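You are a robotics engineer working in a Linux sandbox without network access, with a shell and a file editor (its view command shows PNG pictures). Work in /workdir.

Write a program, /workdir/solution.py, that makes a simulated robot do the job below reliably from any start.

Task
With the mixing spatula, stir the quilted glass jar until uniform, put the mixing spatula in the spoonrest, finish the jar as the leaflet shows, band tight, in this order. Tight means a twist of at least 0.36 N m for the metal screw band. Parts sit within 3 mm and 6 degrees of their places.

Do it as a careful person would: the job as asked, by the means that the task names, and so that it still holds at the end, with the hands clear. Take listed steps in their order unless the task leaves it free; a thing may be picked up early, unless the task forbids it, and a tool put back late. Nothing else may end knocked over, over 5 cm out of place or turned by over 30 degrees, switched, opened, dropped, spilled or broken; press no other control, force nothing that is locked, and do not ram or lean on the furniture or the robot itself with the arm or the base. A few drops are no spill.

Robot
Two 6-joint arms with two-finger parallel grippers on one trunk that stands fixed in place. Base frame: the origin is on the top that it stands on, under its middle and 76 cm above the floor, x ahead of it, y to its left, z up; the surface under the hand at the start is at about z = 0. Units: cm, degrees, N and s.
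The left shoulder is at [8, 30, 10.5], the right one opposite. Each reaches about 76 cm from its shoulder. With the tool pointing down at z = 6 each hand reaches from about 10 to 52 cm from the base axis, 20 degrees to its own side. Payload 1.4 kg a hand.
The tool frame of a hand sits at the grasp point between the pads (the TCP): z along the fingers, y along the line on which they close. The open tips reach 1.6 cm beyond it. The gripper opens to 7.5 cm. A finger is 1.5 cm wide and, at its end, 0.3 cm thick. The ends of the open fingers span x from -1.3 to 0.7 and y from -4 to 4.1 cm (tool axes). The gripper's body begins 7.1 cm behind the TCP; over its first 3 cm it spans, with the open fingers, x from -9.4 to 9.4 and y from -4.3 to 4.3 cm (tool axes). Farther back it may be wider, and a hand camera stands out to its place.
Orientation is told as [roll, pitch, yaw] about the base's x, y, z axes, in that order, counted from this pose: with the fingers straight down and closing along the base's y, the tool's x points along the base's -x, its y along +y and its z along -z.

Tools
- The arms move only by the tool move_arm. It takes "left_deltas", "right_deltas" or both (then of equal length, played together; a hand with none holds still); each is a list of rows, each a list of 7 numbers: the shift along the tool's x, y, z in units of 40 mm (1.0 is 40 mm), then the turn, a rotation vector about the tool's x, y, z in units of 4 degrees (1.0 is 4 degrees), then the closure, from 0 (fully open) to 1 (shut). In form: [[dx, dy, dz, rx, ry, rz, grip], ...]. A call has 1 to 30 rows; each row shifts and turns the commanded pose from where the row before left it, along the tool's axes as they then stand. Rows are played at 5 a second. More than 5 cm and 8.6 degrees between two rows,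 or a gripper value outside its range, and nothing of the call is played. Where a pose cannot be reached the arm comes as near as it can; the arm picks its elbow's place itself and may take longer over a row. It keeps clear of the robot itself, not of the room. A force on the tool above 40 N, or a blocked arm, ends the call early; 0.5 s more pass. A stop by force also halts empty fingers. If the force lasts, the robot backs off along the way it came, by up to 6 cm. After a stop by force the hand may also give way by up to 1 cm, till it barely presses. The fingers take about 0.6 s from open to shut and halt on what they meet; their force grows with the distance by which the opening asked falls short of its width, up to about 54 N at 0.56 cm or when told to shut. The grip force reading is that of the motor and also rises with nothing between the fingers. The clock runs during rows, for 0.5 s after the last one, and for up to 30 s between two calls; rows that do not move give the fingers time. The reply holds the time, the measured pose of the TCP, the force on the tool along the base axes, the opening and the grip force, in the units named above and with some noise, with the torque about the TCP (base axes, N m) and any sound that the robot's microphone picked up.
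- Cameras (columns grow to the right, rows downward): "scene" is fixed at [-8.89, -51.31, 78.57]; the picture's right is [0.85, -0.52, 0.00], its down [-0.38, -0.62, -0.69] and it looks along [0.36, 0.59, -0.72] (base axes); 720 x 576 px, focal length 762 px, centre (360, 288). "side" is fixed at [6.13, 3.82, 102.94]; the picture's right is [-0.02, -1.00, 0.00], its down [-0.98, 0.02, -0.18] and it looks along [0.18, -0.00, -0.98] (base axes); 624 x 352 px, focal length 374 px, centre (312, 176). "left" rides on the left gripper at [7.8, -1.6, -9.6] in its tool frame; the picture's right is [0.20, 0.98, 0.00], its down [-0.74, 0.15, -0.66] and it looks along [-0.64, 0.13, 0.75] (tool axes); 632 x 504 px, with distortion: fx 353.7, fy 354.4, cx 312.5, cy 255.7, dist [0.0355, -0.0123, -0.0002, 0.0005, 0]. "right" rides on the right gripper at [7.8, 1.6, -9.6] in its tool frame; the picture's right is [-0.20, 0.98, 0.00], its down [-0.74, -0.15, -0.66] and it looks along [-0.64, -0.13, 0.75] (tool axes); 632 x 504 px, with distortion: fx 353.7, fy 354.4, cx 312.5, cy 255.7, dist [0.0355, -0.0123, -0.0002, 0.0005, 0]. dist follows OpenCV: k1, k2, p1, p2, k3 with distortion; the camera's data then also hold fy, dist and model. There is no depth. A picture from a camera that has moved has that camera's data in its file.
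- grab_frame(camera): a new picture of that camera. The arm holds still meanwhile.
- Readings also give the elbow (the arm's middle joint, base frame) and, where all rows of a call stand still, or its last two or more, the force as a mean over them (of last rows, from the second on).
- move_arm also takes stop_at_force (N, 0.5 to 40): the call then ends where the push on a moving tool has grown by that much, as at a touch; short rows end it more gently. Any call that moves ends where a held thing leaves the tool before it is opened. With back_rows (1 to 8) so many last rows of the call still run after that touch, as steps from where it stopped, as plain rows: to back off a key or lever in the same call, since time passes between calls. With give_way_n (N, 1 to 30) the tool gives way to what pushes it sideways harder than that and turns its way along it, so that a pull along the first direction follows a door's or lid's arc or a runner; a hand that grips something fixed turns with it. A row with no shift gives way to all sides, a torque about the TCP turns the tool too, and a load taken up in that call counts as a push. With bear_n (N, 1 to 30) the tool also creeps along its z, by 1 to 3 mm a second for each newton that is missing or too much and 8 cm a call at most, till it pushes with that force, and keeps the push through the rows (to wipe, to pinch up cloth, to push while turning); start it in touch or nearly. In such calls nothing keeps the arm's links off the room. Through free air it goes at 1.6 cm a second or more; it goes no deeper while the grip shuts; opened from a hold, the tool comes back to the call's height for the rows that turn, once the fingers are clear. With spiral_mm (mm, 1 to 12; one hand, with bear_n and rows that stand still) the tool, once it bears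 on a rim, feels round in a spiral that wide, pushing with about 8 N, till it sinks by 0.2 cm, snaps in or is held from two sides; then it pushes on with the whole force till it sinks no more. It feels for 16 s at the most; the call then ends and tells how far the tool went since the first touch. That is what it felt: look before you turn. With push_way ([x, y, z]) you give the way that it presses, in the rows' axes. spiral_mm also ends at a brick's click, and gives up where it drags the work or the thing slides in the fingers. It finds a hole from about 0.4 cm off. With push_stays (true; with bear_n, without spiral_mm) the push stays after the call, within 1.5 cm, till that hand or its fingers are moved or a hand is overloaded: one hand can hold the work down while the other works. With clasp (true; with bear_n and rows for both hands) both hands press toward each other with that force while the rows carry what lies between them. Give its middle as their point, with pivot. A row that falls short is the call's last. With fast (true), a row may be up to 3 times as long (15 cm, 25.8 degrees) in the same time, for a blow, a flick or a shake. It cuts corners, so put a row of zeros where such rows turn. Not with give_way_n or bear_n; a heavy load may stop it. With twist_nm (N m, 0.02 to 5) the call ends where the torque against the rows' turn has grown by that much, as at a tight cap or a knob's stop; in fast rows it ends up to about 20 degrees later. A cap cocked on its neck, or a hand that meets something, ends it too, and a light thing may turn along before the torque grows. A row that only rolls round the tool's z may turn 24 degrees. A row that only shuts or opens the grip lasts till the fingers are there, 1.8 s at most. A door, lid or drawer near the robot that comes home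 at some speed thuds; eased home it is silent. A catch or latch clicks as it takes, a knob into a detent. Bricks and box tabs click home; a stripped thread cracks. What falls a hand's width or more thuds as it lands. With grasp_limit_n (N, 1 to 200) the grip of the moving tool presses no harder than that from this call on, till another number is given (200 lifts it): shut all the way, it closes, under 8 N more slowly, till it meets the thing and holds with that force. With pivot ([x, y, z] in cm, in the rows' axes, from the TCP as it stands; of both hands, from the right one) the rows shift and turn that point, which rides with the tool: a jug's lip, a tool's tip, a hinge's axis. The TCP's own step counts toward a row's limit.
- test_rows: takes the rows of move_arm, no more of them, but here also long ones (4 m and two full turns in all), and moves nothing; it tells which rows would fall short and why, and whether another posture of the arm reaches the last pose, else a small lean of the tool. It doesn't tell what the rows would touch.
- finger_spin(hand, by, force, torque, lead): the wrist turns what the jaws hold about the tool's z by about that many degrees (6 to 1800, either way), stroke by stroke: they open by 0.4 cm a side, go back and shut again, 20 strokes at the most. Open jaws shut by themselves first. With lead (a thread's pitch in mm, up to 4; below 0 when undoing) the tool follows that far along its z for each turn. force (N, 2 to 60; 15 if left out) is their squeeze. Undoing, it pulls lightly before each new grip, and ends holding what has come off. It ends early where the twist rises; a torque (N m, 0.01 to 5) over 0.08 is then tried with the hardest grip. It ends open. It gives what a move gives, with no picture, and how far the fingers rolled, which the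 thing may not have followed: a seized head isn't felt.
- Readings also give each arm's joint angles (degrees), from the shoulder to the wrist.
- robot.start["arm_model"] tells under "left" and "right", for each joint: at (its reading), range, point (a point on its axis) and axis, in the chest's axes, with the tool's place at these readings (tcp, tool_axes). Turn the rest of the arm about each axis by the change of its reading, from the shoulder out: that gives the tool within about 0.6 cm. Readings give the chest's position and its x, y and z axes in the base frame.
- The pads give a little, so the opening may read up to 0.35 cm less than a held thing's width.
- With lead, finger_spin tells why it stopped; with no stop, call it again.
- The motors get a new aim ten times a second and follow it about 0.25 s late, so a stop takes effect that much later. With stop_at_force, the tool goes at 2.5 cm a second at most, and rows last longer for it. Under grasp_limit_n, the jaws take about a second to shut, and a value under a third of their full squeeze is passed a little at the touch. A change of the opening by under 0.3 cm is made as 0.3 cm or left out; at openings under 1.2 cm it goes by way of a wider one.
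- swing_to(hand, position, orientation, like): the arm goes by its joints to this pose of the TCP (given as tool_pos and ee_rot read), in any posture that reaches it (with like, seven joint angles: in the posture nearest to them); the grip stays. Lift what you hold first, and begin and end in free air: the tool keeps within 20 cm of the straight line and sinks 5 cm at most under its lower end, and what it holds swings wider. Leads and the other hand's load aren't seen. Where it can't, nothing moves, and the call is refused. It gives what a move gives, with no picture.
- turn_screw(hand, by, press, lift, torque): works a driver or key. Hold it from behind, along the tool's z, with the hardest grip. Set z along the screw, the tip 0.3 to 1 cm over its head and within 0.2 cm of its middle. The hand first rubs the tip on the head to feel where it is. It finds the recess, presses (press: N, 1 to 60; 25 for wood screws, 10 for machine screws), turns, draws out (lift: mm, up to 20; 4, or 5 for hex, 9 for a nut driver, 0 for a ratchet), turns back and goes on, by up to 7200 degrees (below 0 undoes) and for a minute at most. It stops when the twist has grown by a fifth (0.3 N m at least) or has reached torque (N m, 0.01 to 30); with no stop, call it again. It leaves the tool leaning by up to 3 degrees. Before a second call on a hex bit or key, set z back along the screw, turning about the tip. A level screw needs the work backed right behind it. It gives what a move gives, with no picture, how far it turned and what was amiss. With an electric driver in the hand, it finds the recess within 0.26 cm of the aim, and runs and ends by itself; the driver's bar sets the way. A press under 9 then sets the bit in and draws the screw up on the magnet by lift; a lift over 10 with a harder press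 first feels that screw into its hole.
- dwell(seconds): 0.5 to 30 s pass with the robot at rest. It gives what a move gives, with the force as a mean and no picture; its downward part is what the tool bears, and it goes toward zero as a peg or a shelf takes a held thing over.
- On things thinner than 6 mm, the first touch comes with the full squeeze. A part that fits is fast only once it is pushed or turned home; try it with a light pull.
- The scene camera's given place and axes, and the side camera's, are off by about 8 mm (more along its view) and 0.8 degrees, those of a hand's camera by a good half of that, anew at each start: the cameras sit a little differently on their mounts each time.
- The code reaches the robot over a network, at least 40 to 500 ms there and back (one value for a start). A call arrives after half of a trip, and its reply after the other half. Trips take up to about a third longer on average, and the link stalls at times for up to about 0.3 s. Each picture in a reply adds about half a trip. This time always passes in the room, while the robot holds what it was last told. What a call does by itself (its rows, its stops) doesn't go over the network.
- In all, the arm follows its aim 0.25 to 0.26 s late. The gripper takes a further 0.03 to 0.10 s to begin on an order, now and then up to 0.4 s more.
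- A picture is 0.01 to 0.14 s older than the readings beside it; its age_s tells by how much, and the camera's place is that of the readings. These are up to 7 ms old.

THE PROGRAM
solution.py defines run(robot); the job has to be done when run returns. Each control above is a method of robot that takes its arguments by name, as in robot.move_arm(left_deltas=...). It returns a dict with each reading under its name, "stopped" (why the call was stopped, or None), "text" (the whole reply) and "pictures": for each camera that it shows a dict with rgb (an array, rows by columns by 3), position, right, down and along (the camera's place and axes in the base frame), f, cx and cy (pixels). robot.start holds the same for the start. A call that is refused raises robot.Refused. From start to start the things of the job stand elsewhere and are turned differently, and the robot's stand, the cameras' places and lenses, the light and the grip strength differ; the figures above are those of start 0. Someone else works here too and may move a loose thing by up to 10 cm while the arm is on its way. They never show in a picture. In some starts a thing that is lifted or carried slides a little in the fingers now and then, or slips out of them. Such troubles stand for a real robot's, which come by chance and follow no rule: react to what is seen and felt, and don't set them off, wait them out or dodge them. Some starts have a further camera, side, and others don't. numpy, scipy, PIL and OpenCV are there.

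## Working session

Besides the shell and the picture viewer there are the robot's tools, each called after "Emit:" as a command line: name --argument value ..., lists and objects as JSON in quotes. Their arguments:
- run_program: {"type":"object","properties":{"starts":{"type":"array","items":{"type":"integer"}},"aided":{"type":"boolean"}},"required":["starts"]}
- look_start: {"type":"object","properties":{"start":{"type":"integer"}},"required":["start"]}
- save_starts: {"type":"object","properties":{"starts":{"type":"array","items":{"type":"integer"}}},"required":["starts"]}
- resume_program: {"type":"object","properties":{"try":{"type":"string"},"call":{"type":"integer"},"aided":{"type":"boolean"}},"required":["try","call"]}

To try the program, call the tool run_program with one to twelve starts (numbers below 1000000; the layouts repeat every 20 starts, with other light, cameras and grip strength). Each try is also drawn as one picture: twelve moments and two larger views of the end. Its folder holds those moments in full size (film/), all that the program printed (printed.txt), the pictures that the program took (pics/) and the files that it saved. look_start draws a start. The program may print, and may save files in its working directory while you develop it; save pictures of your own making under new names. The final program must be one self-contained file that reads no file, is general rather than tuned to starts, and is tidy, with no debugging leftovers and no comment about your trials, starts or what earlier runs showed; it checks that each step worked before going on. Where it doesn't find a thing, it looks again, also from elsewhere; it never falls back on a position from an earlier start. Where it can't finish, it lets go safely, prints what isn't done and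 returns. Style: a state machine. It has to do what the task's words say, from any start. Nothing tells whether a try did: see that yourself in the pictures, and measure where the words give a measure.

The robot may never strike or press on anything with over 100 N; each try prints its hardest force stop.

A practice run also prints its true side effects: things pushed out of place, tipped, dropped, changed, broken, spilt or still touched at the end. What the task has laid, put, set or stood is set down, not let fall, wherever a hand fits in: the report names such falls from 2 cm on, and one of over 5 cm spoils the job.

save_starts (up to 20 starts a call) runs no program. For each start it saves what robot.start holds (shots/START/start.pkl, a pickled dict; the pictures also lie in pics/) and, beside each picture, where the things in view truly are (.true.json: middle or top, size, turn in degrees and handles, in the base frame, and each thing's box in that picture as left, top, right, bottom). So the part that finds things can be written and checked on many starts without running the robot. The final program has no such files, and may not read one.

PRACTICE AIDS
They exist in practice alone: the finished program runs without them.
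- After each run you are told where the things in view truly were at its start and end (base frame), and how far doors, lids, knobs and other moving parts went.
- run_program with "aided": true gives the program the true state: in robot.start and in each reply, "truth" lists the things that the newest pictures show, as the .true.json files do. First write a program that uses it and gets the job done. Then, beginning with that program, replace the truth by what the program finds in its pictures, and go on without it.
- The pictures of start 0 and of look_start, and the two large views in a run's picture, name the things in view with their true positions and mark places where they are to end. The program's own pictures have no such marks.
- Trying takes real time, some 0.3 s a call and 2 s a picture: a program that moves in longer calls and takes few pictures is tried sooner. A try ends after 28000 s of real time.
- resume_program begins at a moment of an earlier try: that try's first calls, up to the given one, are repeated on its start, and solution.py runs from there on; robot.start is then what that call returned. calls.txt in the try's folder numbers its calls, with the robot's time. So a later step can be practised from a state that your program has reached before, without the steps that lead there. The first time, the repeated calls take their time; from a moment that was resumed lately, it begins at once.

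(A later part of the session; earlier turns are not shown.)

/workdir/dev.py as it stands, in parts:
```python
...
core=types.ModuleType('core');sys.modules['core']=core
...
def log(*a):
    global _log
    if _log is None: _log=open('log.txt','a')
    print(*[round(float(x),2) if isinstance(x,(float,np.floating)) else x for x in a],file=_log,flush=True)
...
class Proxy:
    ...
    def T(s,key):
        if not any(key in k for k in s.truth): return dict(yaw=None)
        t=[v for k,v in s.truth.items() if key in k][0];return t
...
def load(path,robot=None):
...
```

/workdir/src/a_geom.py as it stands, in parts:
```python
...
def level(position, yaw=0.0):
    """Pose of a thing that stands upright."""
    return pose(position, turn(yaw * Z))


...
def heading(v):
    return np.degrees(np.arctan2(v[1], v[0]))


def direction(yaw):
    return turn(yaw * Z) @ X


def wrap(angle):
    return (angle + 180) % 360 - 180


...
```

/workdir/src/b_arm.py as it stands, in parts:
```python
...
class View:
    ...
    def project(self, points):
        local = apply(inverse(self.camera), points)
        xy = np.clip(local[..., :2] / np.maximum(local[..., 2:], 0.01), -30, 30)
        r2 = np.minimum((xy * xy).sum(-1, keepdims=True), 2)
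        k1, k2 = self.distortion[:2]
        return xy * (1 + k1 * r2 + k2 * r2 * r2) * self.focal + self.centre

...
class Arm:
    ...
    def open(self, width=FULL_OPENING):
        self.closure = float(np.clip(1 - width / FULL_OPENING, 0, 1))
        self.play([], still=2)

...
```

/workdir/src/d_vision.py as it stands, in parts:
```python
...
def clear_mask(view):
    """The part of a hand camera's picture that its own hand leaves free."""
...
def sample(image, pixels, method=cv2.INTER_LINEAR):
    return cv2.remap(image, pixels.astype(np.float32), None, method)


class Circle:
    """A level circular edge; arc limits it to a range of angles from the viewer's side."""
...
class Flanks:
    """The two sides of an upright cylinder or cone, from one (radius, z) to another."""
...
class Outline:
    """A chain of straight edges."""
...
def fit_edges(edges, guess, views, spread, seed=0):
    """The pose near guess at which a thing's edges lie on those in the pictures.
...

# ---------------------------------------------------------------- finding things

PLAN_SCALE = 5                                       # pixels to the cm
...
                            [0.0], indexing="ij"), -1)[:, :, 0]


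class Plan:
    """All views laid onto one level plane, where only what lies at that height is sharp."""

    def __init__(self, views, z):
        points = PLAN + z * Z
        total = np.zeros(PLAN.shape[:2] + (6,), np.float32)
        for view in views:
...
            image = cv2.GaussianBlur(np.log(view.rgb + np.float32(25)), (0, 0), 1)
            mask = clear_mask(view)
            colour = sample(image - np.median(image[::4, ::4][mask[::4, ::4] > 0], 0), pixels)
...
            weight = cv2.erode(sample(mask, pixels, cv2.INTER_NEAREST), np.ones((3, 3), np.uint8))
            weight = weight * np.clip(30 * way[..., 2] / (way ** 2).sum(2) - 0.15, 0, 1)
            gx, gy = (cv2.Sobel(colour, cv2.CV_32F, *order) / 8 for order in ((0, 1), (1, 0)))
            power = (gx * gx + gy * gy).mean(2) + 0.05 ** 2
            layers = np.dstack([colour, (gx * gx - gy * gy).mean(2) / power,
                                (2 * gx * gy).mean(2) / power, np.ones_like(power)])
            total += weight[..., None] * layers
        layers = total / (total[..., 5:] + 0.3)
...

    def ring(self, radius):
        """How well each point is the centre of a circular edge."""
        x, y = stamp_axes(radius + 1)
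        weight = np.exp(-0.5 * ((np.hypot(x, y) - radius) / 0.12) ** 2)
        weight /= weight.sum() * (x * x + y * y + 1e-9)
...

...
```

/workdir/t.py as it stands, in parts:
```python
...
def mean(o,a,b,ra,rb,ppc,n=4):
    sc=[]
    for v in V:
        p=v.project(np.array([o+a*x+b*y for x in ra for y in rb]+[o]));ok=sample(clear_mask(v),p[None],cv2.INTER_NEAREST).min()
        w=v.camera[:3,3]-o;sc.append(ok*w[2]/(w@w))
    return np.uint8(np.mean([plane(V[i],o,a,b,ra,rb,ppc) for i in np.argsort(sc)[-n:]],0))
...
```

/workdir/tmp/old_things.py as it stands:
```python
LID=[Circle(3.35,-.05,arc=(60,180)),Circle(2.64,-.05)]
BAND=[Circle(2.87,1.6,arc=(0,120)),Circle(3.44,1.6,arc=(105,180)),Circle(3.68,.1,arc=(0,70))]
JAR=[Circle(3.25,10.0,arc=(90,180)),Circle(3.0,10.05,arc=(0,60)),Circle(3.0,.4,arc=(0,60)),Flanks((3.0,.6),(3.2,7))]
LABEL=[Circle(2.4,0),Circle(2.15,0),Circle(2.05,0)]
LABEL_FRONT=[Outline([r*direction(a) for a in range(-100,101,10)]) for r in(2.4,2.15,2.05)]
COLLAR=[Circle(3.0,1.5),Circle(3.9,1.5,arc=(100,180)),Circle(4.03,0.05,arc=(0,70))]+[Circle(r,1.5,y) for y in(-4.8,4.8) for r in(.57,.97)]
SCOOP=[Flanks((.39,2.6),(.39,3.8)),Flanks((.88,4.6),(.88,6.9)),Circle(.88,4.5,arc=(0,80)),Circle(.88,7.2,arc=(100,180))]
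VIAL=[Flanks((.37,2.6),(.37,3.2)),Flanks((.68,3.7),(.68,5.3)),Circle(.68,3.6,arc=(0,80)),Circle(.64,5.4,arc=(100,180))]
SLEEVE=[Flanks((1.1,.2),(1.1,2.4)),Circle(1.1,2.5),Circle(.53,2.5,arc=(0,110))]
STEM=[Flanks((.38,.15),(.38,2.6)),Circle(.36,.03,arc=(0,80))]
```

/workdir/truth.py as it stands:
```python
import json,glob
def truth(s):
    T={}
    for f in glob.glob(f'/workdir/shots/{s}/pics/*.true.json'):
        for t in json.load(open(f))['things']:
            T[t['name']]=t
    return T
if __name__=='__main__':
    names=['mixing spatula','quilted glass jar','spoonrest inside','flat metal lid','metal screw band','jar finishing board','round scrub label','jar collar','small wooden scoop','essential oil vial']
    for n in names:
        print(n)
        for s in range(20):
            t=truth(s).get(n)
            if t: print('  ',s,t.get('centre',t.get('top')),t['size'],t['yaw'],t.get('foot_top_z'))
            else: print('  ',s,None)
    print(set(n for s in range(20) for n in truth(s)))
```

View /workdir/tmp/a.png

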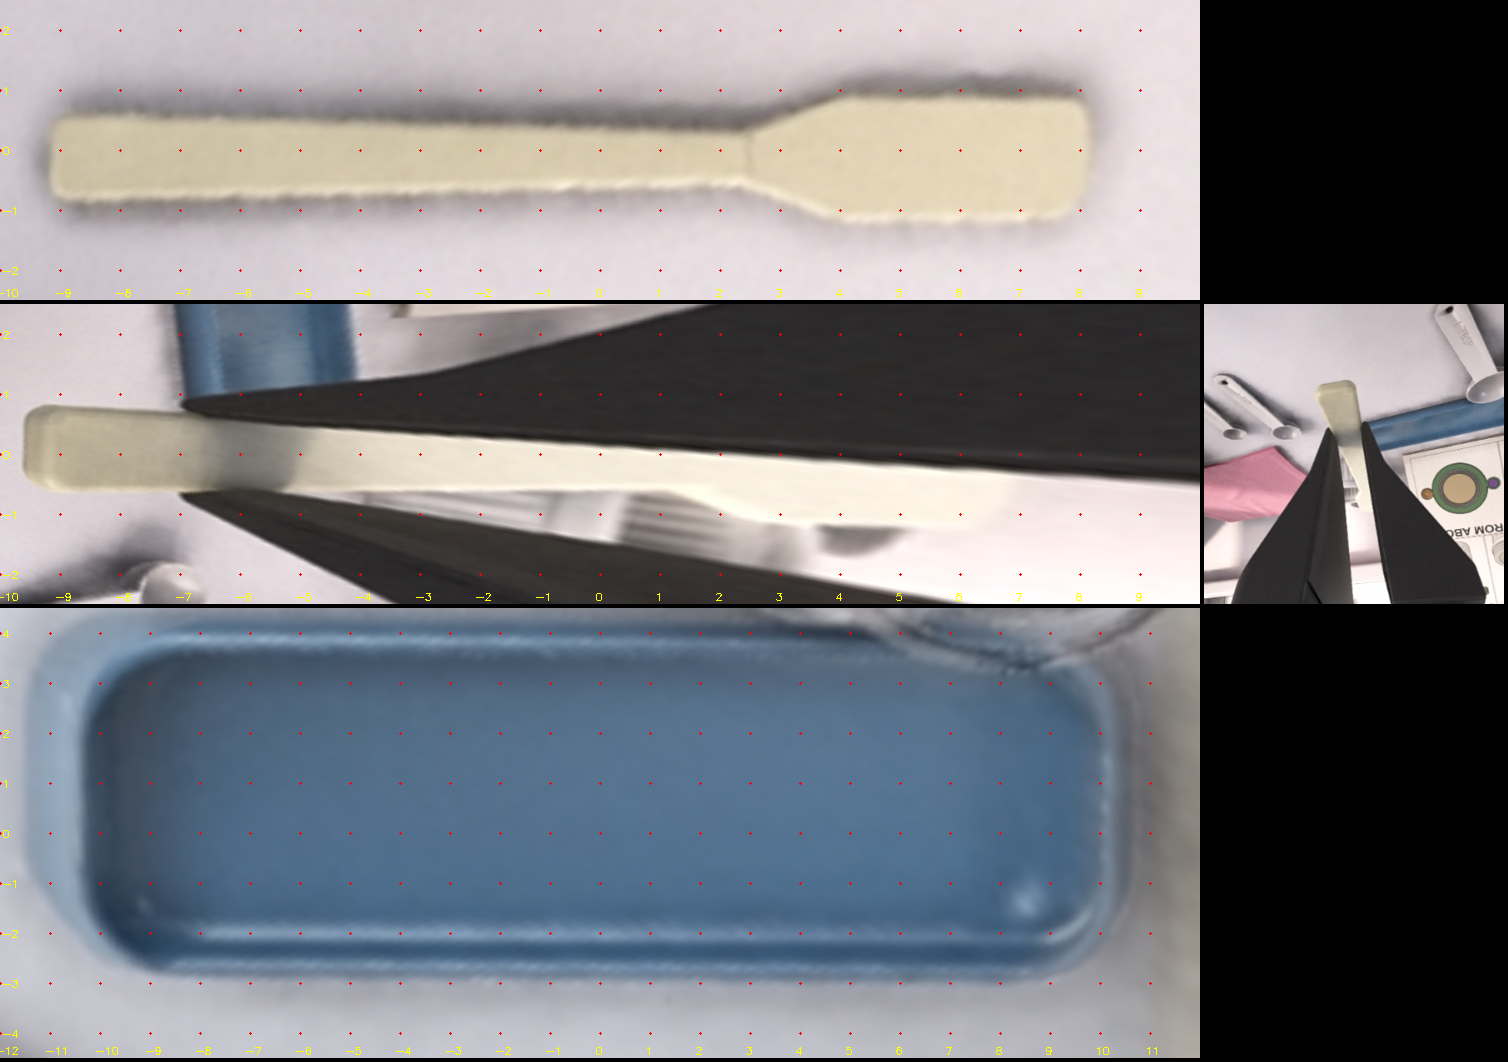

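```bash
cd /workdir && cp src/e_things.py tmp/old_things.py && python3 - <<'E'
s=open('src/d_vision.py').read()
a=s.index("# ---------------------------------------------------------------- finding things")
s=s[:a]+'''# ---------------------------------------------------------------- finding things

PLAN_SCALE = 5                                       # pixels to the cm
PLAN = np.stack(np.meshgrid(np.arange(-4, 58, 1 / PLAN_SCALE), np.arange(-38, 46, 1 / PLAN_SCALE),
                            [0.0], indexing="ij"), -1)[:, :, 0]


class Plan:
    """All views laid onto one level plane, where only what lies at that height is sharp."""

    def __init__(self, views, z):
        points = PLAN + z * Z
        total = np.zeros(PLAN.shape[:2] + (6,), np.float32)
        for view in views:
            pixels = view.project(points)
            image = cv2.GaussianBlur(np.log(view.rgb + np.float32(25)), (0, 0), 1)
            mask = clear_mask(view)
            colour = sample(image - np.median(image[::4, ::4][mask[::4, ::4] > 0], 0), pixels)
            way = view.camera[:3, 3] - points
            weight = cv2.erode(sample(mask, pixels, cv2.INTER_NEAREST), np.ones((3, 3), np.uint8))
            weight = weight * np.clip(30 * way[..., 2] / (way ** 2).sum(2) - 0.15, 0, 1)
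            gx, gy = (cv2.Sobel(colour, cv2.CV_32F, *order) / 8 for order in ((0, 1), (1, 0)))
            power = (gx * gx + gy * gy).mean(2) + 0.05 ** 2
            layers = np.dstack([colour, (gx * gx - gy * gy).mean(2) / power,
                                (2 * gx * gy).mean(2) / power, np.ones_like(power)])
            total += weight[..., None] * layers
        layers = total / (total[..., 5:] + 0.3)
        red, green, blue, self.straight, self.slanted, _ = layers.transpose(2, 0, 1)
        self.light, self.warm = (red + green + blue) / 3, red - blue
        self.green = green - np.maximum(red, blue)
        self.yellow = np.minimum(red, green) - blue
        self.purple = np.minimum(red, blue) - green + (blue - red) / 4

    def ring(self, radius):
        """How well each point is the centre of a circular edge."""
        x, y = stamp_axes(radius + 1)
        weight = np.exp(-0.5 * ((np.hypot(x, y) - radius) / 0.12) ** 2)
        weight /= weight.sum() * (x * x + y * y + 1e-9)
        return np.maximum(0, stamped(self.straight, weight * (x * x - y * y))
                          + stamped(self.slanted, weight * 2 * x * y))


def stamp_axes(reach, yaw=0.0):
    steps = np.arange(-int(reach * PLAN_SCALE), int(reach * PLAN_SCALE) + 1) / PLAN_SCALE
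    x, y = np.meshgrid(steps, steps, indexing="ij")
    c, s, _ = direction(yaw)
    return c * x + s * y, c * y - s * x


def stamped(layer, stamp):
    return cv2.filter2D(np.float32(layer), -1, np.float32(stamp), borderType=cv2.BORDER_CONSTANT)


def around(layer, inner, outer):
    """Mean of a layer between two distances from each point."""
    distance = np.hypot(*stamp_axes(outer))
    inside = (distance >= inner) & (distance <= outer)
    return stamped(layer, inside / inside.sum())


def patch(layer, yaw, xs, ys):
    """Mean of a layer over a turned rectangle that goes with each point."""
    x, y = stamp_axes(np.hypot(np.abs(xs).max(), np.abs(ys).max()), yaw)
    inside = (x >= xs[0]) & (x <= xs[1]) & (y >= ys[0]) & (y <= ys[1])
    return stamped(layer, inside / inside.sum())


def degree(layer, full):
    return np.clip(layer / full, 0, 1)


class Survey:
    """Views of the table from many sides, in which things can be found."""

    def __init__(self, views):
        self.views, self.plans = views, {}

    def plan(self, z):
        z = round(2 * z) / 2
        if z not in self.plans:
            self.plans[z] = Plan(self.views, z)
        return self.plans[z]

    def views_of(self, point, count=8):
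        """The nearest views that show a point."""
        def distance(view):
            clear = sample(clear_mask(view), view.project([[point]]), cv2.INTER_NEAREST).item()
            return np.linalg.norm(view.camera[:3, 3] - point) + 100 * (1 - clear)

        return sorted(self.views, key=distance)[:count]

    def find(self, thing):
        """The likeliest pose of a thing, or None."""
        guesses = []
        for z, yaw in itertools.product(thing.heights, thing.yaws):
            likeness = thing.looks(self.plan(z + thing.top), yaw) * (PLAN[..., 0] < 51)
            place = PLAN.reshape(-1, 3)[likeness.argmax()] + z * Z
            guesses.append((likeness.max(), level(place, yaw)))
        found, best = None, 0.12
        for likeness, guess in sorted(guesses, key=lambda guess: -guess[0])[:3]:
            views = self.views_of(guess[:3, 3] + thing.top * Z)
            spread = (0.35, 0.35, 0.25, 0, 0, 4 * (len(thing.yaws) > 1))
            frame, share = fit_edges(thing.edges, guess, views, spread)
            if likeness * share > best:
                found, best = frame, likeness * share
        return found


'''
open('src/d_vision.py','w').write(s)
E
cat > src/e_things.py <<'E'
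# ---------------------------------------------------------------- the things

def mirrored(corners, z):
    """Outline of a flat shape that is alike on both sides of its x axis."""
    half = [(x, y, z) for x, y in corners]
    return Outline(half + [(x, -y, z) for x, y, _ in half[::-1]] + half[:1])


class Thing:
    """A thing's shape, in its own frame, and how it shows on a plan."""

    heights = (0.0,)     # what it may be found standing on
    yaws = (0,)
    top = 0.0            # the height at which it shows best
    seat = 0.0           # the height of its place on the jar
    width = 0.0          # the opening that it is held with


class Jar(Thing):
    name, top = "jar", 10.1
    edges = [Circle(3.25, 10.0, arc=(90, 180)), Circle(3.0, 10.05, arc=(0, 60)),
             Circle(3.0, 0.4, arc=(0, 60)), Flanks((3.0, 0.6), (3.2, 7))]

    @staticmethod
    def looks(plan, yaw):
        return plan.ring(3.15) / 0.35


class Lid(Thing):
    name, heights, seat, width = "lid", (2.2, 0.3, 1.2), 10.3, 6.62
    edges = [Circle(3.35, -0.05, arc=(60, 180)), Circle(2.64, -0.05)]

    @staticmethod
    def looks(plan, yaw):
        dark = around(plan.light, 4.5, 5.5) - around(plan.light, 0, 2)
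        return plan.ring(3.3) / 0.5 * degree(dark, 0.5) * degree(around(plan.warm, 0, 3) + 0.3, 0.2)


class Band(Thing):
    name, heights, top, seat, width = "band", (0.0, 0.9), 1.2, 8.9, 7.2
    edges = [Circle(2.87, 1.6, arc=(0, 120)), Circle(3.44, 1.6, arc=(105, 180)),
             Circle(3.68, 0.1, arc=(0, 70))]

    @staticmethod
    def looks(plan, yaw):
        hollow = around(plan.light, 0, 1.8) - around(plan.light, 2.4, 3.6)
        return (plan.ring(3.3) / 0.5 * degree(hollow, 0.15)
                * degree(0.08 - around(plan.green, 3, 4), 0.05))


class Label(Thing):
    name, heights, seat = "label", (3.9,), 10.3
    edges = [Circle(radius, 0) for radius in (2.4, 2.15, 2.05)]
    front = [Outline([radius * direction(angle) for angle in range(-100, 101, 10)])
             for radius in (2.4, 2.15, 2.05)]

    @staticmethod
    def looks(plan, yaw):
        pale = around(plan.light, 0, 2) - around(plan.light, 2.7, 3.3)
        return plan.ring(2.4) / 0.5 * degree(pale, 0.5)


class Collar(Thing):
    name, heights, top, seat, width = "collar", (0.9, 0.0), 1.5, 9.3, 1.82
    yaws, ear = range(-90, 90, 10), 4.8
    edges = [Circle(3.0, 1.5), Circle(3.9, 1.5, arc=(100, 180)), Circle(4.03, 0.05, arc=(0, 70)),
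             Circle(0.57, 1.5, -ear), Circle(0.97, 1.5, -ear),
             Circle(0.57, 1.5, ear), Circle(0.97, 1.5, ear)]

    @staticmethod
    def looks(plan, yaw):
        green = degree(plan.green, 0.15)
        ears = patch(green, yaw, (-1, 1), (4.2, 5.7)) + patch(green, yaw, (-1, 1), (-5.7, -4.2))
        return around(green, 3, 4) * degree(plan.ring(3.9), 0.4) * (0.5 + ears / 2)


class Scoop(Thing):
    name, heights, top, width = "scoop", (0.9,), 6.0, 1.69
    ear, stem, grip = -Collar.ear, 4.2, 4.8
    edges = [Flanks((0.39, 2.6), (0.39, 3.8)), Flanks((0.88, 4.6), (0.88, 6.9)),
             Circle(0.88, 4.5, arc=(0, 80)), Circle(0.88, 7.2, arc=(100, 180))]

    @staticmethod
    def looks(plan, yaw):
        return (around(plan.warm, 0, 0.9) - around(plan.warm, 1.6, 2.6)) / 0.3


class Vial(Thing):
    name, heights, top, width = "vial", (0.9,), 4.5, 1.31
    ear, stem, grip = Collar.ear, 3.6, 4.1
    edges = [Flanks((0.37, 2.6), (0.37, 3.2)), Flanks((0.68, 3.7), (0.68, 5.3)),
             Circle(0.68, 3.6, arc=(0, 80)), Circle(0.64, 5.4, arc=(100, 180))]

    @staticmethod
    def looks(plan, yaw):
        return (around(plan.purple, 0, 0.7) - around(plan.purple, 1.6, 2.6)) / 0.2


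class Spatula(Thing):
    name, heights, yaws, width = "spatula", (0.3,), range(-180, 180, 5), 1.22
    edges = [mirrored([(-8.75, 0.68), (3, 0.45), (4.5, 1.03), (8.3, 1.03), (8.75, 0.6)], 0)]
    tip = 8.75 * X

    @staticmethod
    def looks(plan, yaw):
        def contrast(xs, half):
            beside = [patch(plan.yellow, yaw, xs, (y - 0.4, y + 0.4)) for y in (-1 - half, 1 + half)]
            return degree(patch(plan.yellow, yaw, xs, (-half, half)) - np.maximum(*beside), 0.25)

        parts = [contrast((-8.5, -3), 0.5), contrast((-3, 3), 0.4), contrast((4.5, 8.5), 1.0)]
        return np.min(parts, 0) + np.mean(parts, 0)


class Spoonrest(Thing):
    name, top, yaws = "spoonrest", 1.0, range(0, 180, 6)
    edges = [mirrored([(-10.5, 1.5), (-9.9, 2.9), (-8.5, 3.5), (8.5, 3.5), (9.9, 2.9), (10.5, 1.5)], 1)]

    @staticmethod
    def looks(plan, yaw):
        return patch(degree(-plan.warm, 0.45), yaw, (-10.5, 10.5), (-3.5, 3.5))


class Board(Thing):
    name, top, yaws = "board", 0.9, range(-48, 49, 4)
    edges = [mirrored([(-5.5, 14), (5.5, 14)], 0.9)]

    @staticmethod
    def looks(plan, yaw):
        wood = degree(plan.yellow, 0.15) + degree(-plan.light - 0.5, 0.3)
        return patch(np.minimum(wood, 1), yaw, (-5.5, 5.5), (-14, 14))


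SLEEVE = [Flanks((1.1, 0.2), (1.1, 2.4)), Circle(1.1, 2.5), Circle(0.53, 2.5, arc=(0, 110))]
STEM = [Flanks((0.38, 0.15), (0.38, 3.2)), Circle(0.36, 0.03, arc=(0, 80))]


E
cat > tfind.py <<'E'
from meas import *
from truth import truth
fe=core.fit_edges;notes=[]
def spy(e,g,v,s,seed=0):
    f,q=fe(e,g,v,s,seed);notes.append('%.2f'%q);return f,q
core.fit_edges=spy
N=dict(jar=('quilted',-5.05),lid=('flat',.15),band=('band',-.8),label=('label',0),collar=('collar',-.75),scoop=('scoop',-3.6),vial=('vial',-2.7),spatula=('spatula',0),spoonrest=('inside',-.4),board=('board',-2))
for s in(8,0,13):
    S=Survey(load(f'006_start{s}/cal')['views']);T=truth(s)
    for th in(Jar,Lid,Band,Label,Collar,Scoop,Vial,Spatula,Spoonrest,Board):
        notes.clear();t0=time.time();f=S.find(th);t=[v for k,v in T.items() if N[th.name][0] in k][0];c=np.array(t.get('centre',t.get('top')))+N[th.name][1]*Z;dt=time.time()-t0
        m=np.max([th.looks(S.plan(z+th.top),y) for z in th.heights for y in th.yaws],0)*(PLAN[...,0]<51);near=np.linalg.norm((PLAN-c)[...,:2],axis=2)<(8 if len(th.yaws)>1 else 3)
        print(s,th.name,None if f is None else (c-f[:3,3],round(wrap(heading(f[:,0])-t['yaw']))),'cue %.2f other %.2f'%(m[near].max(),m[~near].max()),PLAN[~near][m[~near].argmax()][:2],notes,'%.1fs'%dt)
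E
python3 tfind.py | sed 's/array//'
```

```text
8 jar (([0.5 , 0.13, 0.07]), 90) cue 1.32 other 0.68 [ 43.4 -26. ] ['0.55'] 1.0s
8 lid (([0.49, 0.09, 0.15]), 86) cue 1.34 other 0.49 [27.6 23.8] ['0.84', '0.84', '0.84'] 2.7s
8 band (([0.42, 0.12, 0.12]), 60) cue 1.00 other 0.69 [43.2 30.6] ['0.66', '0.65'] 0.4s
8 label (([0.3 , 0.19, 0.27]), 88) cue 1.43 other 0.12 [ 50.  -11.8] ['0.76'] 0.9s
8 collar (([0.5 , 0.23, 0.38]), 89) cue 1.27 other 0.03 [ 50.8 -24. ] ['0.63', '0.64', '0.58'] 3.1s
8 scoop (([0.34, 0.25, 0.47]), 88) cue 1.11 other 0.77 [30.4  4.4] ['0.68'] 0.8s
8 vial (([0.37, 0.25, 0.4 ]), 88) cue 1.58 other 0.64 [46.  22.4] ['0.76'] 0.8s
8 spatula (([ 0.87,  0.15, -0.  ]), 0) cue 1.04 other 0.60 [46.2 17.6] ['0.79', '0.79', '0.42'] 4.2s
8 spoonrest (([0.72, 0.24, 0.36]), 180) cue 0.81 other 0.53 [ 41.  -15.6] ['0.75', '0.75', '0.75'] 0.8s
8 board (([0.46, 0.21, 0.4 ]), 89) cue 0.75 other 0.58 [41.8 12. ] ['0.71', '0.71', '0.71'] 0.8s
0 jar (([ 0.13, -0.29,  0.53]), 90) cue 1.26 other 0.75 [ 47.6 -21.8] ['0.47'] 0.8s
0 lid (([ 0.41, -0.25,  0.27]), 93) cue 1.37 other 0.53 [  6.4 -23. ] ['0.69', '0.69', '0.35'] 2.3s
0 band (([ 0.32, -0.34,  0.66]), 60) cue 1.03 other 0.71 [45.2 31. ] ['0.59', '0.28'] 0.4s
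0 label (([ 0.3 , -0.47,  0.64]), 90) cue 1.16 other 0.08 [ 50.6 -10.8] ['0.62'] 0.8s
0 collar (([ 0.24, -0.35,  0.69]), 90) cue 1.41 other 0.05 [ 50.  -22.6] ['0.59', '0.55', '0.52'] 2.8s
0 scoop (([ 0.2 , -0.46,  0.85]), 90) cue 1.01 other 0.75 [30.8  4.8] ['0.65'] 0.7s
0 vial (([ 0.15, -0.43,  0.83]), 90) cue 1.29 other 0.53 [46.8 22.4] ['0.75'] 0.7s
0 spatula (([0.12, 0.13, 0.25]), 0) cue 1.14 other 0.58 [46.8 17.6] ['0.79', '0.41', '0.79'] 4.0s
0 spoonrest (([ 0.07, -0.33,  0.68]), -180) cue 0.78 other 0.54 [ 41.6 -15.6] ['0.75', '0.75', '0.75'] 0.7s
0 board (([ 0.32, -0.36,  0.7 ]), 90) cue 0.72 other 0.55 [42.8 27.6] ['0.67', '0.67', '0.67'] 0.8s
13 jar (([0.07, 0.87, 0.23]), 90) cue 1.32 other 0.84 [ 3.6 -1. ] ['0.52'] 0.8s
13 lid (([-0.31,  0.74,  0.19]), 93) cue 1.35 other 0.45 [  5.  -22.8] ['0.70', '0.70', '0.70'] 2.4s
13 band (([-0.64,  0.86,  0.33]), 60) cue 1.04 other 0.69 [46.6 29. ] ['0.59', '0.61'] 0.4s
13 label (([-0.88,  1.47,  0.39]), 90) cue 1.37 other 0.11 [44.6 27.6] ['0.63'] 0.8s
13 collar (([-0.12,  1.37,  0.45]), 88) cue 1.37 other 0.07 [45.4  4.6] ['0.66', '0.66', '0.66'] 2.9s
13 scoop (([-0.64,  1.58,  0.62]), 90) cue 1.08 other 0.77 [30.8  3.8] ['0.62'] 0.7s
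13 vial (([-0.4 ,  1.59,  0.5 ]), 90) cue 1.47 other 0.66 [46.4 15.4] ['0.74'] 0.7s
13 spatula (([1.09, 0.62, 0.12]), -2) cue 0.87 other 0.46 [47.4 15.8] ['0.69', '0.43', '0.68'] 4.2s
13 spoonrest (([0.66, 1.23, 0.52]), 178) cue 0.86 other 0.64 [ 40.6 -15.4] ['0.79', '0.79', '0.79'] 0.6s
13 board (([-0.43,  1.42,  0.63]), 88) cue 0.77 other 0.61 [42.6 11.4] ['0.63', '0.63', '0.63'] 0.8s
```

```bash
cd /workdir && ls && wc -l src/*.py && cat src/a_geom.py && cat src/b_arm.py
```

```text
__pycache__
design.py
dev.py
dry.py
fit2.py
fitkin.py
hands.py
kin.py
lab.py
lab2.py
lablab.py
last.sh
meas.py
mixlab.py
mont.py
pics
runs
sfm.py
shots
solution.py
src
start0
t.py
t_calib.py
tfind.py
tips.py
tmp
truth.py
   95 src/a_geom.py
  322 src/b_arm.py
  108 src/c_calib.py
  247 src/d_vision.py
  136 src/e_things.py
  908 total
"""Stir a sugar scrub, then close and dress its jar as the leaflet shows.

Units are cm, degrees, N and N m. A pose is a 4 x 4 matrix in the base frame.
"""
import itertools

import cv2
import numpy as np
from scipy import ndimage
from scipy.optimize import least_squares
from scipy.spatial.transform import Rotation

X, Y, Z = np.eye(3)
DOWN = np.diag([-1.0, 1.0, -1.0])


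class StepFailed(Exception):
    """A step did not work; the state machine may try it again."""


class Stopped(StepFailed):
    """The robot ended a move early."""


# ---------------------------------------------------------------- geometry

def unit(v):
    v = np.asarray(v, float)
    return v / np.maximum(np.linalg.norm(v, axis=-1, keepdims=True), 1e-12)


def turn(vector):
    """Rotation matrix of a rotation vector."""
    return cv2.Rodrigues(np.radians(np.asarray(vector, float)))[0]


def turn_vector(matrix):
    return Rotation.from_matrix(matrix[:3, :3]).as_rotvec(degrees=True)


def pose(position=(0, 0, 0), rotation=np.eye(3)):
    result = np.eye(4)
    result[:3, :3], result[:3, 3] = rotation, position
    return result


def inverse(frame):
    return pose(-frame[:3, :3].T @ frame[:3, 3], frame[:3, :3].T)


def apply(frame, points):
    return np.asarray(points, float) @ frame[:3, :3].T + frame[:3, 3]


def shifted(frame, shift):
    return pose(frame[:3, 3] + shift, frame[:3, :3])


def level(position, yaw=0.0):
    """Pose of a thing that stands upright."""
    return pose(position, turn(yaw * Z))


def hand_turn(yaw, lean=0.0):
    """Tool rotation: fingers down, leant forward by lean, then turned by yaw."""
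    return turn(yaw * Z) @ turn(-lean * Y) @ DOWN


def heading(v):
    return np.degrees(np.arctan2(v[1], v[0]))


def direction(yaw):
    return turn(yaw * Z) @ X


def wrap(angle):
    return (angle + 180) % 360 - 180


def tilt_of(frame):
    return np.degrees(np.arccos(np.clip(frame[2, 2], -1, 1)))


def gap(a, b):
    """Distance and angle between two poses."""
    return (np.linalg.norm(a[:3, 3] - b[:3, 3]),
            np.linalg.norm(turn_vector(a[:3, :3].T @ b[:3, :3])))


def blend(a, b, share):
    twist = turn_vector(a[:3, :3].T @ b[:3, :3])
    return pose(a[:3, 3] + share * (b[:3, 3] - a[:3, 3]), a[:3, :3] @ turn(share * twist))


# ---------------------------------------------------------------- the robot

JOINTS = [0, 1, 3, 4, 5, 6]          # the readings also list a joint that cannot move
FULL_OPENING = 7.5
FRICTION = np.array([0.28, 0.62, 0.42, 0.42, 0.48, 0.45])   # how far a joint trails its aim
FLEX = np.array([0, 0.04, 0.04, 0.45, 0.6, 0.6])            # sag per N m of weight
PLAY = np.array([0.13, 0.025, 0.01, 0.01, 0.03, 0.035])     # slack behind each motor
STIFFNESS = np.array([80, 80, 80, 10, 10, 10])              # N m per radian
SHOULDER, WRIST = np.array([[0, 1, 0, 0, 0, 0], [0, 0, 0, 1, 1, 1]])
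LINK_MASSES = np.array([0, 1.4, 1.0, 0.46, 0.35, 0.6])
HAND_CENTRE = (-3.4, 0, -10)
FINGERTIPS = np.array([[0.4, -4.0, 1.64], [0.4, 4.0, 1.64]])


class Chain:
    """Kinematics of one arm."""

    def __init__(self, start, side):
        model = start["arm_model"][side]
        chest = pose(start["chest position"], np.array(start["chest axes"]).T)
        self.home = np.array(model["at"])[JOINTS]
        self.low, self.high = np.array(model["range"])[JOINTS].T
        self.points = apply(chest, np.array(model["point"])[JOINTS])
        self.axes = unit(np.array(model["axis"])[JOINTS] @ chest[:3, :3].T)
        axes = Rotation.from_matrix(chest[:3, :3] @ np.array(model["tool_axes"]).T).as_matrix()
        self.tool = pose(apply(chest, model["tcp"]), axes)

    def frames(self, joints):
        """Tool pose, and a point on and the direction of each joint's axis."""
        rotation, shift = np.eye(3), np.zeros(3)
        points, axes = [], []
        for point, axis, angle in zip(self.points, self.axes, joints - self.home):
            points.append(rotation @ point + shift)
            axes.append(rotation @ axis)
            rotation = rotation @ turn(axis * angle)
            shift = points[-1] - rotation @ point
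        return pose(shift, rotation) @ self.tool, np.array(points), np.array(axes)

    def forward(self, joints):
        return self.frames(joints)[0]

    def solve(self, goal, seed):
        """Joint angles near seed for a tool pose, whatever their limits, or None."""
        joints = np.array(seed, float)
        for _ in range(60):
            tool, points, axes = self.frames(joints)
            twist = cv2.Rodrigues(goal[:3, :3] @ tool[:3, :3].T)[0].ravel()
            error = np.r_[goal[:3, 3] - tool[:3, 3], 15 * twist]
            if np.linalg.norm(error) < 1e-3:
                return joints
            jacobian = np.vstack([np.cross(axes, tool[:3, 3] - points).T, 15 * axes.T])
            step = np.degrees(np.linalg.solve(jacobian.T @ jacobian + 0.1 * np.eye(6),
                                              jacobian.T @ error))
            joints += step * min(1, 20 / np.abs(step).max())
        return None

    def margin(self, joints):
        """Distance to the nearest joint limit."""
        if joints is None:
            return -np.inf
        return np.minimum(joints - self.low, self.high - joints).min()

    def sag(self, joints):
        """How far the links' weight bends each joint beyond its reading."""
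        tool, points, axes = self.frames(joints)
        centres = np.vstack([(points[:4] + points[1:5]) / 2, points[5], apply(tool, HAND_CENTRE)])
        weights = np.outer(LINK_MASSES, -0.0981 * Z)
        torques = [np.cross(centres[j:] - points[j], weights[j:]).sum(0) @ axes[j]
                   for j in range(6)]
        return FLEX * torques


class View:
    """A picture with the pose of its camera."""

    def __init__(self, picture, camera):
        self.rgb = np.ascontiguousarray(picture["rgb"], np.uint8)
        self.grey = cv2.cvtColor(self.rgb, cv2.COLOR_RGB2GRAY)
        self.focal = np.array([picture["f"], picture.get("fy", picture["f"])], float)
        self.centre = np.array([picture["cx"], picture["cy"]], float)
        self.distortion = np.array(picture.get("dist", np.zeros(5)), float)
        self.camera = camera
        self.joints = self.tool = self.opening = None

    def project(self, points):
        local = apply(inverse(self.camera), points)
        xy = np.clip(local[..., :2] / np.maximum(local[..., 2:], 0.01), -30, 30)
        r2 = np.minimum((xy * xy).sum(-1, keepdims=True), 2)
        k1, k2 = self.distortion[:2]
        return xy * (1 + k1 * r2 + k2 * r2 * r2) * self.focal + self.centre

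    def local_rays(self, pixels):
        """Unit directions of pixels in the camera's own axes."""
        raw = (np.asarray(pixels, float).reshape(-1, 1, 2) - self.centre) / self.focal
        xy = cv2.undistortPoints(raw, np.eye(3), self.distortion).reshape(-1, 2)
        return unit(np.c_[xy, np.ones(len(xy))])


def stated_camera(picture):
    axes = np.array([picture["right"], picture["down"], picture["along"]], float).T
    return pose(picture["position"], Rotation.from_matrix(axes).as_matrix())


class Arm:
    """One arm, steered in true (calibrated) poses, with its joints' friction fed forward."""

    def __init__(self, rig, side):
        start = rig.robot.start
        self.rig, self.side = rig, side
        self.chain = Chain(start, side)
        self.base = self.chain.points[0]
        self.stated_mount = inverse(self.chain.tool) @ stated_camera(start["pictures"][side])
        self.mount, self.offsets, self.support = self.stated_mount, np.zeros(6), 0
        self.joints = self.goal = self.chain.home      # read and wanted joint angles
        self.lead = np.zeros(6)                        # the motors' aim is goal + lead
        self.slack = np.zeros(6)
        self.aim = None                                # the commanded pose, where known
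        self.bearing, self.bearing_point = 0.0, Z      # a downward push, and where it acts
        self.closure = 0.0
        self.note(start)

    def note(self, reply):
        """Take in the readings of a reply."""
        def reading(name):
            return np.array(reply[f"{self.side}_{name}"], float)

        rotation = Rotation.from_euler("xyz", reading("ee_rot"), degrees=True).as_matrix() @ DOWN
        coarse = reading("joint angles")[JOINTS]
        fine = self.chain.solve(pose(reading("tool_pos"), rotation), coarse)
        joints = coarse if fine is None else fine
        self.slack = np.clip(self.slack + joints - self.joints, -PLAY, PLAY)
        self.joints = joints
        self.force = reading("mean force" if f"{self.side}_mean force" in reply else "wrist_force")
        self.torque = reading("wrist_torque")
        self.opening = float(reading("grip_width"))

    def true_pose(self, joints):
        return self.chain.forward(joints + self.chain.sag(joints) + self.offsets)

    @property
    def pose(self):
        return self.true_pose(self.joints - self.slack)

    @property
    def target(self):
        return self.true_pose(self.goal)

    def joints_for(self, tool, seed=None):
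        """Readings at which the hand truly has this pose, or None."""
        if seed is None:
            swivel = heading(tool[:3, 3] - self.base) * self.chain.axes[0, 2]
            seed = np.array([swivel, 15, 90, 55, 90, 0])
        joints = self.chain.solve(tool, seed + self.offsets)
        if joints is None:
            return None
        joints[5] = wrap(joints[5])
        return joints - self.offsets - self.chain.sag(joints)

    def margin(self, *tools):
        """Least room to a joint limit over a run of poses."""
        least, joints = np.inf, None
        for tool in tools:
            joints = self.joints_for(tool, joints)
            least = min(least, self.chain.margin(joints))
        return least

    def anchor(self):
        """Give the motors an aim that is known again: where the arm stands."""
        joints = np.clip(self.joints, self.chain.low + 1, self.chain.high - 1)
        tool = self.chain.forward(joints)
        angles = Rotation.from_matrix(tool[:3, :3] @ DOWN).as_euler("xyz", degrees=True)
        try:
            self.rig.call("swing_to", hand=self.side, position=tool[:3, 3].tolist(),
                          orientation=angles.tolist(), like=np.insert(joints, 2, 0).tolist())
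            self.aim = tool
        except self.rig.robot.Refused:
            self.aim = None
        self.goal, self.lead, self.bearing = joints, np.zeros(6), 0.0

    def play(self, path, still=0, **options):
        """Run through joint angles, one row each, then stand for some rows."""
        if self.aim is None:
            self.anchor()
        if self.aim is None:
            self.aim = self.chain.forward(self.goal)
        path = list(path) + [path[-1] if len(path) else self.goal] * still
        for first in range(0, len(path), 30):
            rows = []
            for goal in path[first:first + 30]:
                lead = self.lead + 5 * (goal - self.goal)
                reach = FRICTION + PLAY
                lead = np.clip(lead, np.minimum(self.lead, -reach), np.maximum(self.lead, reach))
                self.slack = np.clip(self.slack + goal - self.goal, -PLAY, PLAY)
                self.joints = self.joints + goal - self.goal
                rows.append(self.row(goal, lead))
            self.send(rows, **options)

    def row(self, goal, lead):
        """The row to a new aim. The robot rounds rows, so the rest is carried over."""
        torques = self.levers(goal, self.bearing_point) @ Z * -self.bearing / 100
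        aim = np.clip(goal + lead + np.degrees(torques / STIFFNESS),
                      self.chain.low + 0.3, self.chain.high - 0.3)
        self.goal, self.lead = goal, lead
        step = inverse(self.aim) @ self.chain.forward(aim)
        shift, twist = step[:3, 3].round(2), turn_vector(step).round(2)
        self.aim = self.aim @ pose(shift, turn(twist))
        return [*(shift / 4).tolist(), *(twist / 4).tolist(), self.closure]

    def send(self, rows, **options):
        try:
            reply = self.rig.call("move_arm", **{f"{self.side}_deltas": rows}, **options)
        except self.rig.robot.Refused as refusal:
            self.anchor()
            raise StepFailed(f"a move of the {self.side} arm was refused: {refusal}")
        if reply["stopped"] or any("out of reach" in key for key in reply):
            self.anchor()
            raise Stopped(f"the {self.side} arm stopped: {reply['stopped'] or 'out of reach'}")

    def swing(self, *postures, pace=1.0, still=0):
        """Go through postures on straight lines in joint space."""
        if min(self.chain.margin(posture) for posture in postures) < 0:
            raise StepFailed(f"the {self.side} arm cannot take the posture it needs")
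        path, last = [], self.goal
        for posture in np.array(postures, float):
            samples = [self.chain.forward(q) for q in np.linspace(last, posture, 9)]
            length, angle = 8 * np.max([gap(a, b) for a, b in zip(samples, samples[1:])], 0)
            count = int(max(length / 2.8, angle / 6, np.abs(posture - last).max() / 8) / pace) + 1
            path += list(np.linspace(last, posture, count + 1)[1:])
            last = posture
        self.play(path, still)

    def follow(self, tools, still=0):
        """Run through tool poses, one row each."""
        path, joints = [], self.goal
        for tool in tools:
            joints = self.joints_for(tool, joints)
            if self.chain.margin(joints) < 0:
                raise StepFailed(f"the {self.side} hand cannot reach {tool[:3, 3].round(1)}")
            path.append(joints)
        self.play(path, still)

    def move(self, *tools, speed=10.0, still=0):
        """Go through tool poses on straight lines, at speed cm a second."""
        path, last = [], self.target
        for tool in tools:
            length, angle = gap(last, tool)
            count = int(max(5 * length / speed, angle / min(6, 2 + speed / 2))) + 1
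            path += [blend(last, tool, (k + 1) / count) for k in range(count)]
            last = tool
        self.follow(path, still)

    def shift(self, by, speed=6.0, still=0):
        self.move(shifted(self.target, by), speed=speed, still=still)

    def settle(self, tool, point=(0, 0, 1), within=0.05, tries=8):
        """Bring a point of the tool exactly over its place at the given pose.

        Only the wrist moves. It backs off and comes again each time, since a
        sticking joint does not follow a small change of its aim.
        """
        wanted, overshoot = apply(tool, point), np.zeros(6)
        for count in range(tries):
            error = (wanted - apply(self.pose, point))[:2]
            if np.linalg.norm(error) < within * (1 + count / 12):
                break
            levers = np.radians(self.levers(self.joints, point))[3:, :2]
            change = np.linalg.solve(levers @ levers.T + 0.002 * np.eye(3), levers @ error)
            goal = self.joints + np.r_[0, 0, 0, np.clip(change, -2, 2)]
            back, forth = -WRIST * (FRICTION + 0.6), WRIST * (0.8 * FRICTION - overshoot)
            self.send([self.row(goal, lead) for lead in (back, back, forth)])
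            overshoot += (self.joints - goal) / (count + 2)
        self.goal, self.lead = self.joints, self.goal + self.lead - self.joints

    def dip(self, depth, point=(0, 0, 1)):
        """Lower a point of the tool by the shoulder alone; the other joints stay stuck."""
        angle = -depth / np.radians(self.levers(self.joints, point))[1, 2]
        goals = np.linspace(self.joints, self.joints + SHOULDER * angle, int(depth / 0.2) + 3)
        self.send([self.row(goal, SHOULDER * FRICTION) for goal in [*goals, goals[-1], goals[-1]]])

    def press(self, force, point=(0, 0, 1)):
        """Bear straight down on what a point of the tool touches."""
        self.bearing_point = point
        rows = []
        for self.bearing in np.linspace(self.bearing, force, int(abs(force - self.bearing) / 4) + 2):
            rows.append(self.row(self.goal, self.lead))
        self.send(rows + [self.row(self.goal, self.lead) for _ in range(3)])

    def levers(self, joints, point):
        """How a point of the tool moves for a radian of each joint."""
        tool, points, axes = self.chain.frames(joints + self.offsets)
        return np.cross(axes, apply(tool, point) - points)

    def open(self, width=FULL_OPENING):
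        self.closure = float(np.clip(1 - width / FULL_OPENING, 0, 1))
        self.play([], still=2)

    def shut(self, force):
        self.closure = 1.0
        self.play([], still=4, grasp_limit_n=force)

    def look(self):
        picture = self.rig.robot.grab_frame(camera=self.side)["pictures"][self.side]
        view = View(picture, self.pose @ self.mount)
        view.tool, view.opening = self.pose, self.opening
        view.joints = self.joints - self.slack + self.chain.sag(self.joints)
        return view


class Rig:
    """The robot with its two arms."""

    def __init__(self, robot):
        self.robot = robot
        self.left, self.right = Arm(self, "left"), Arm(self, "right")

    def call(self, name, **arguments):
        reply = getattr(self.robot, name)(**arguments)
        self.left.note(reply)
        self.right.note(reply)
        return reply
```

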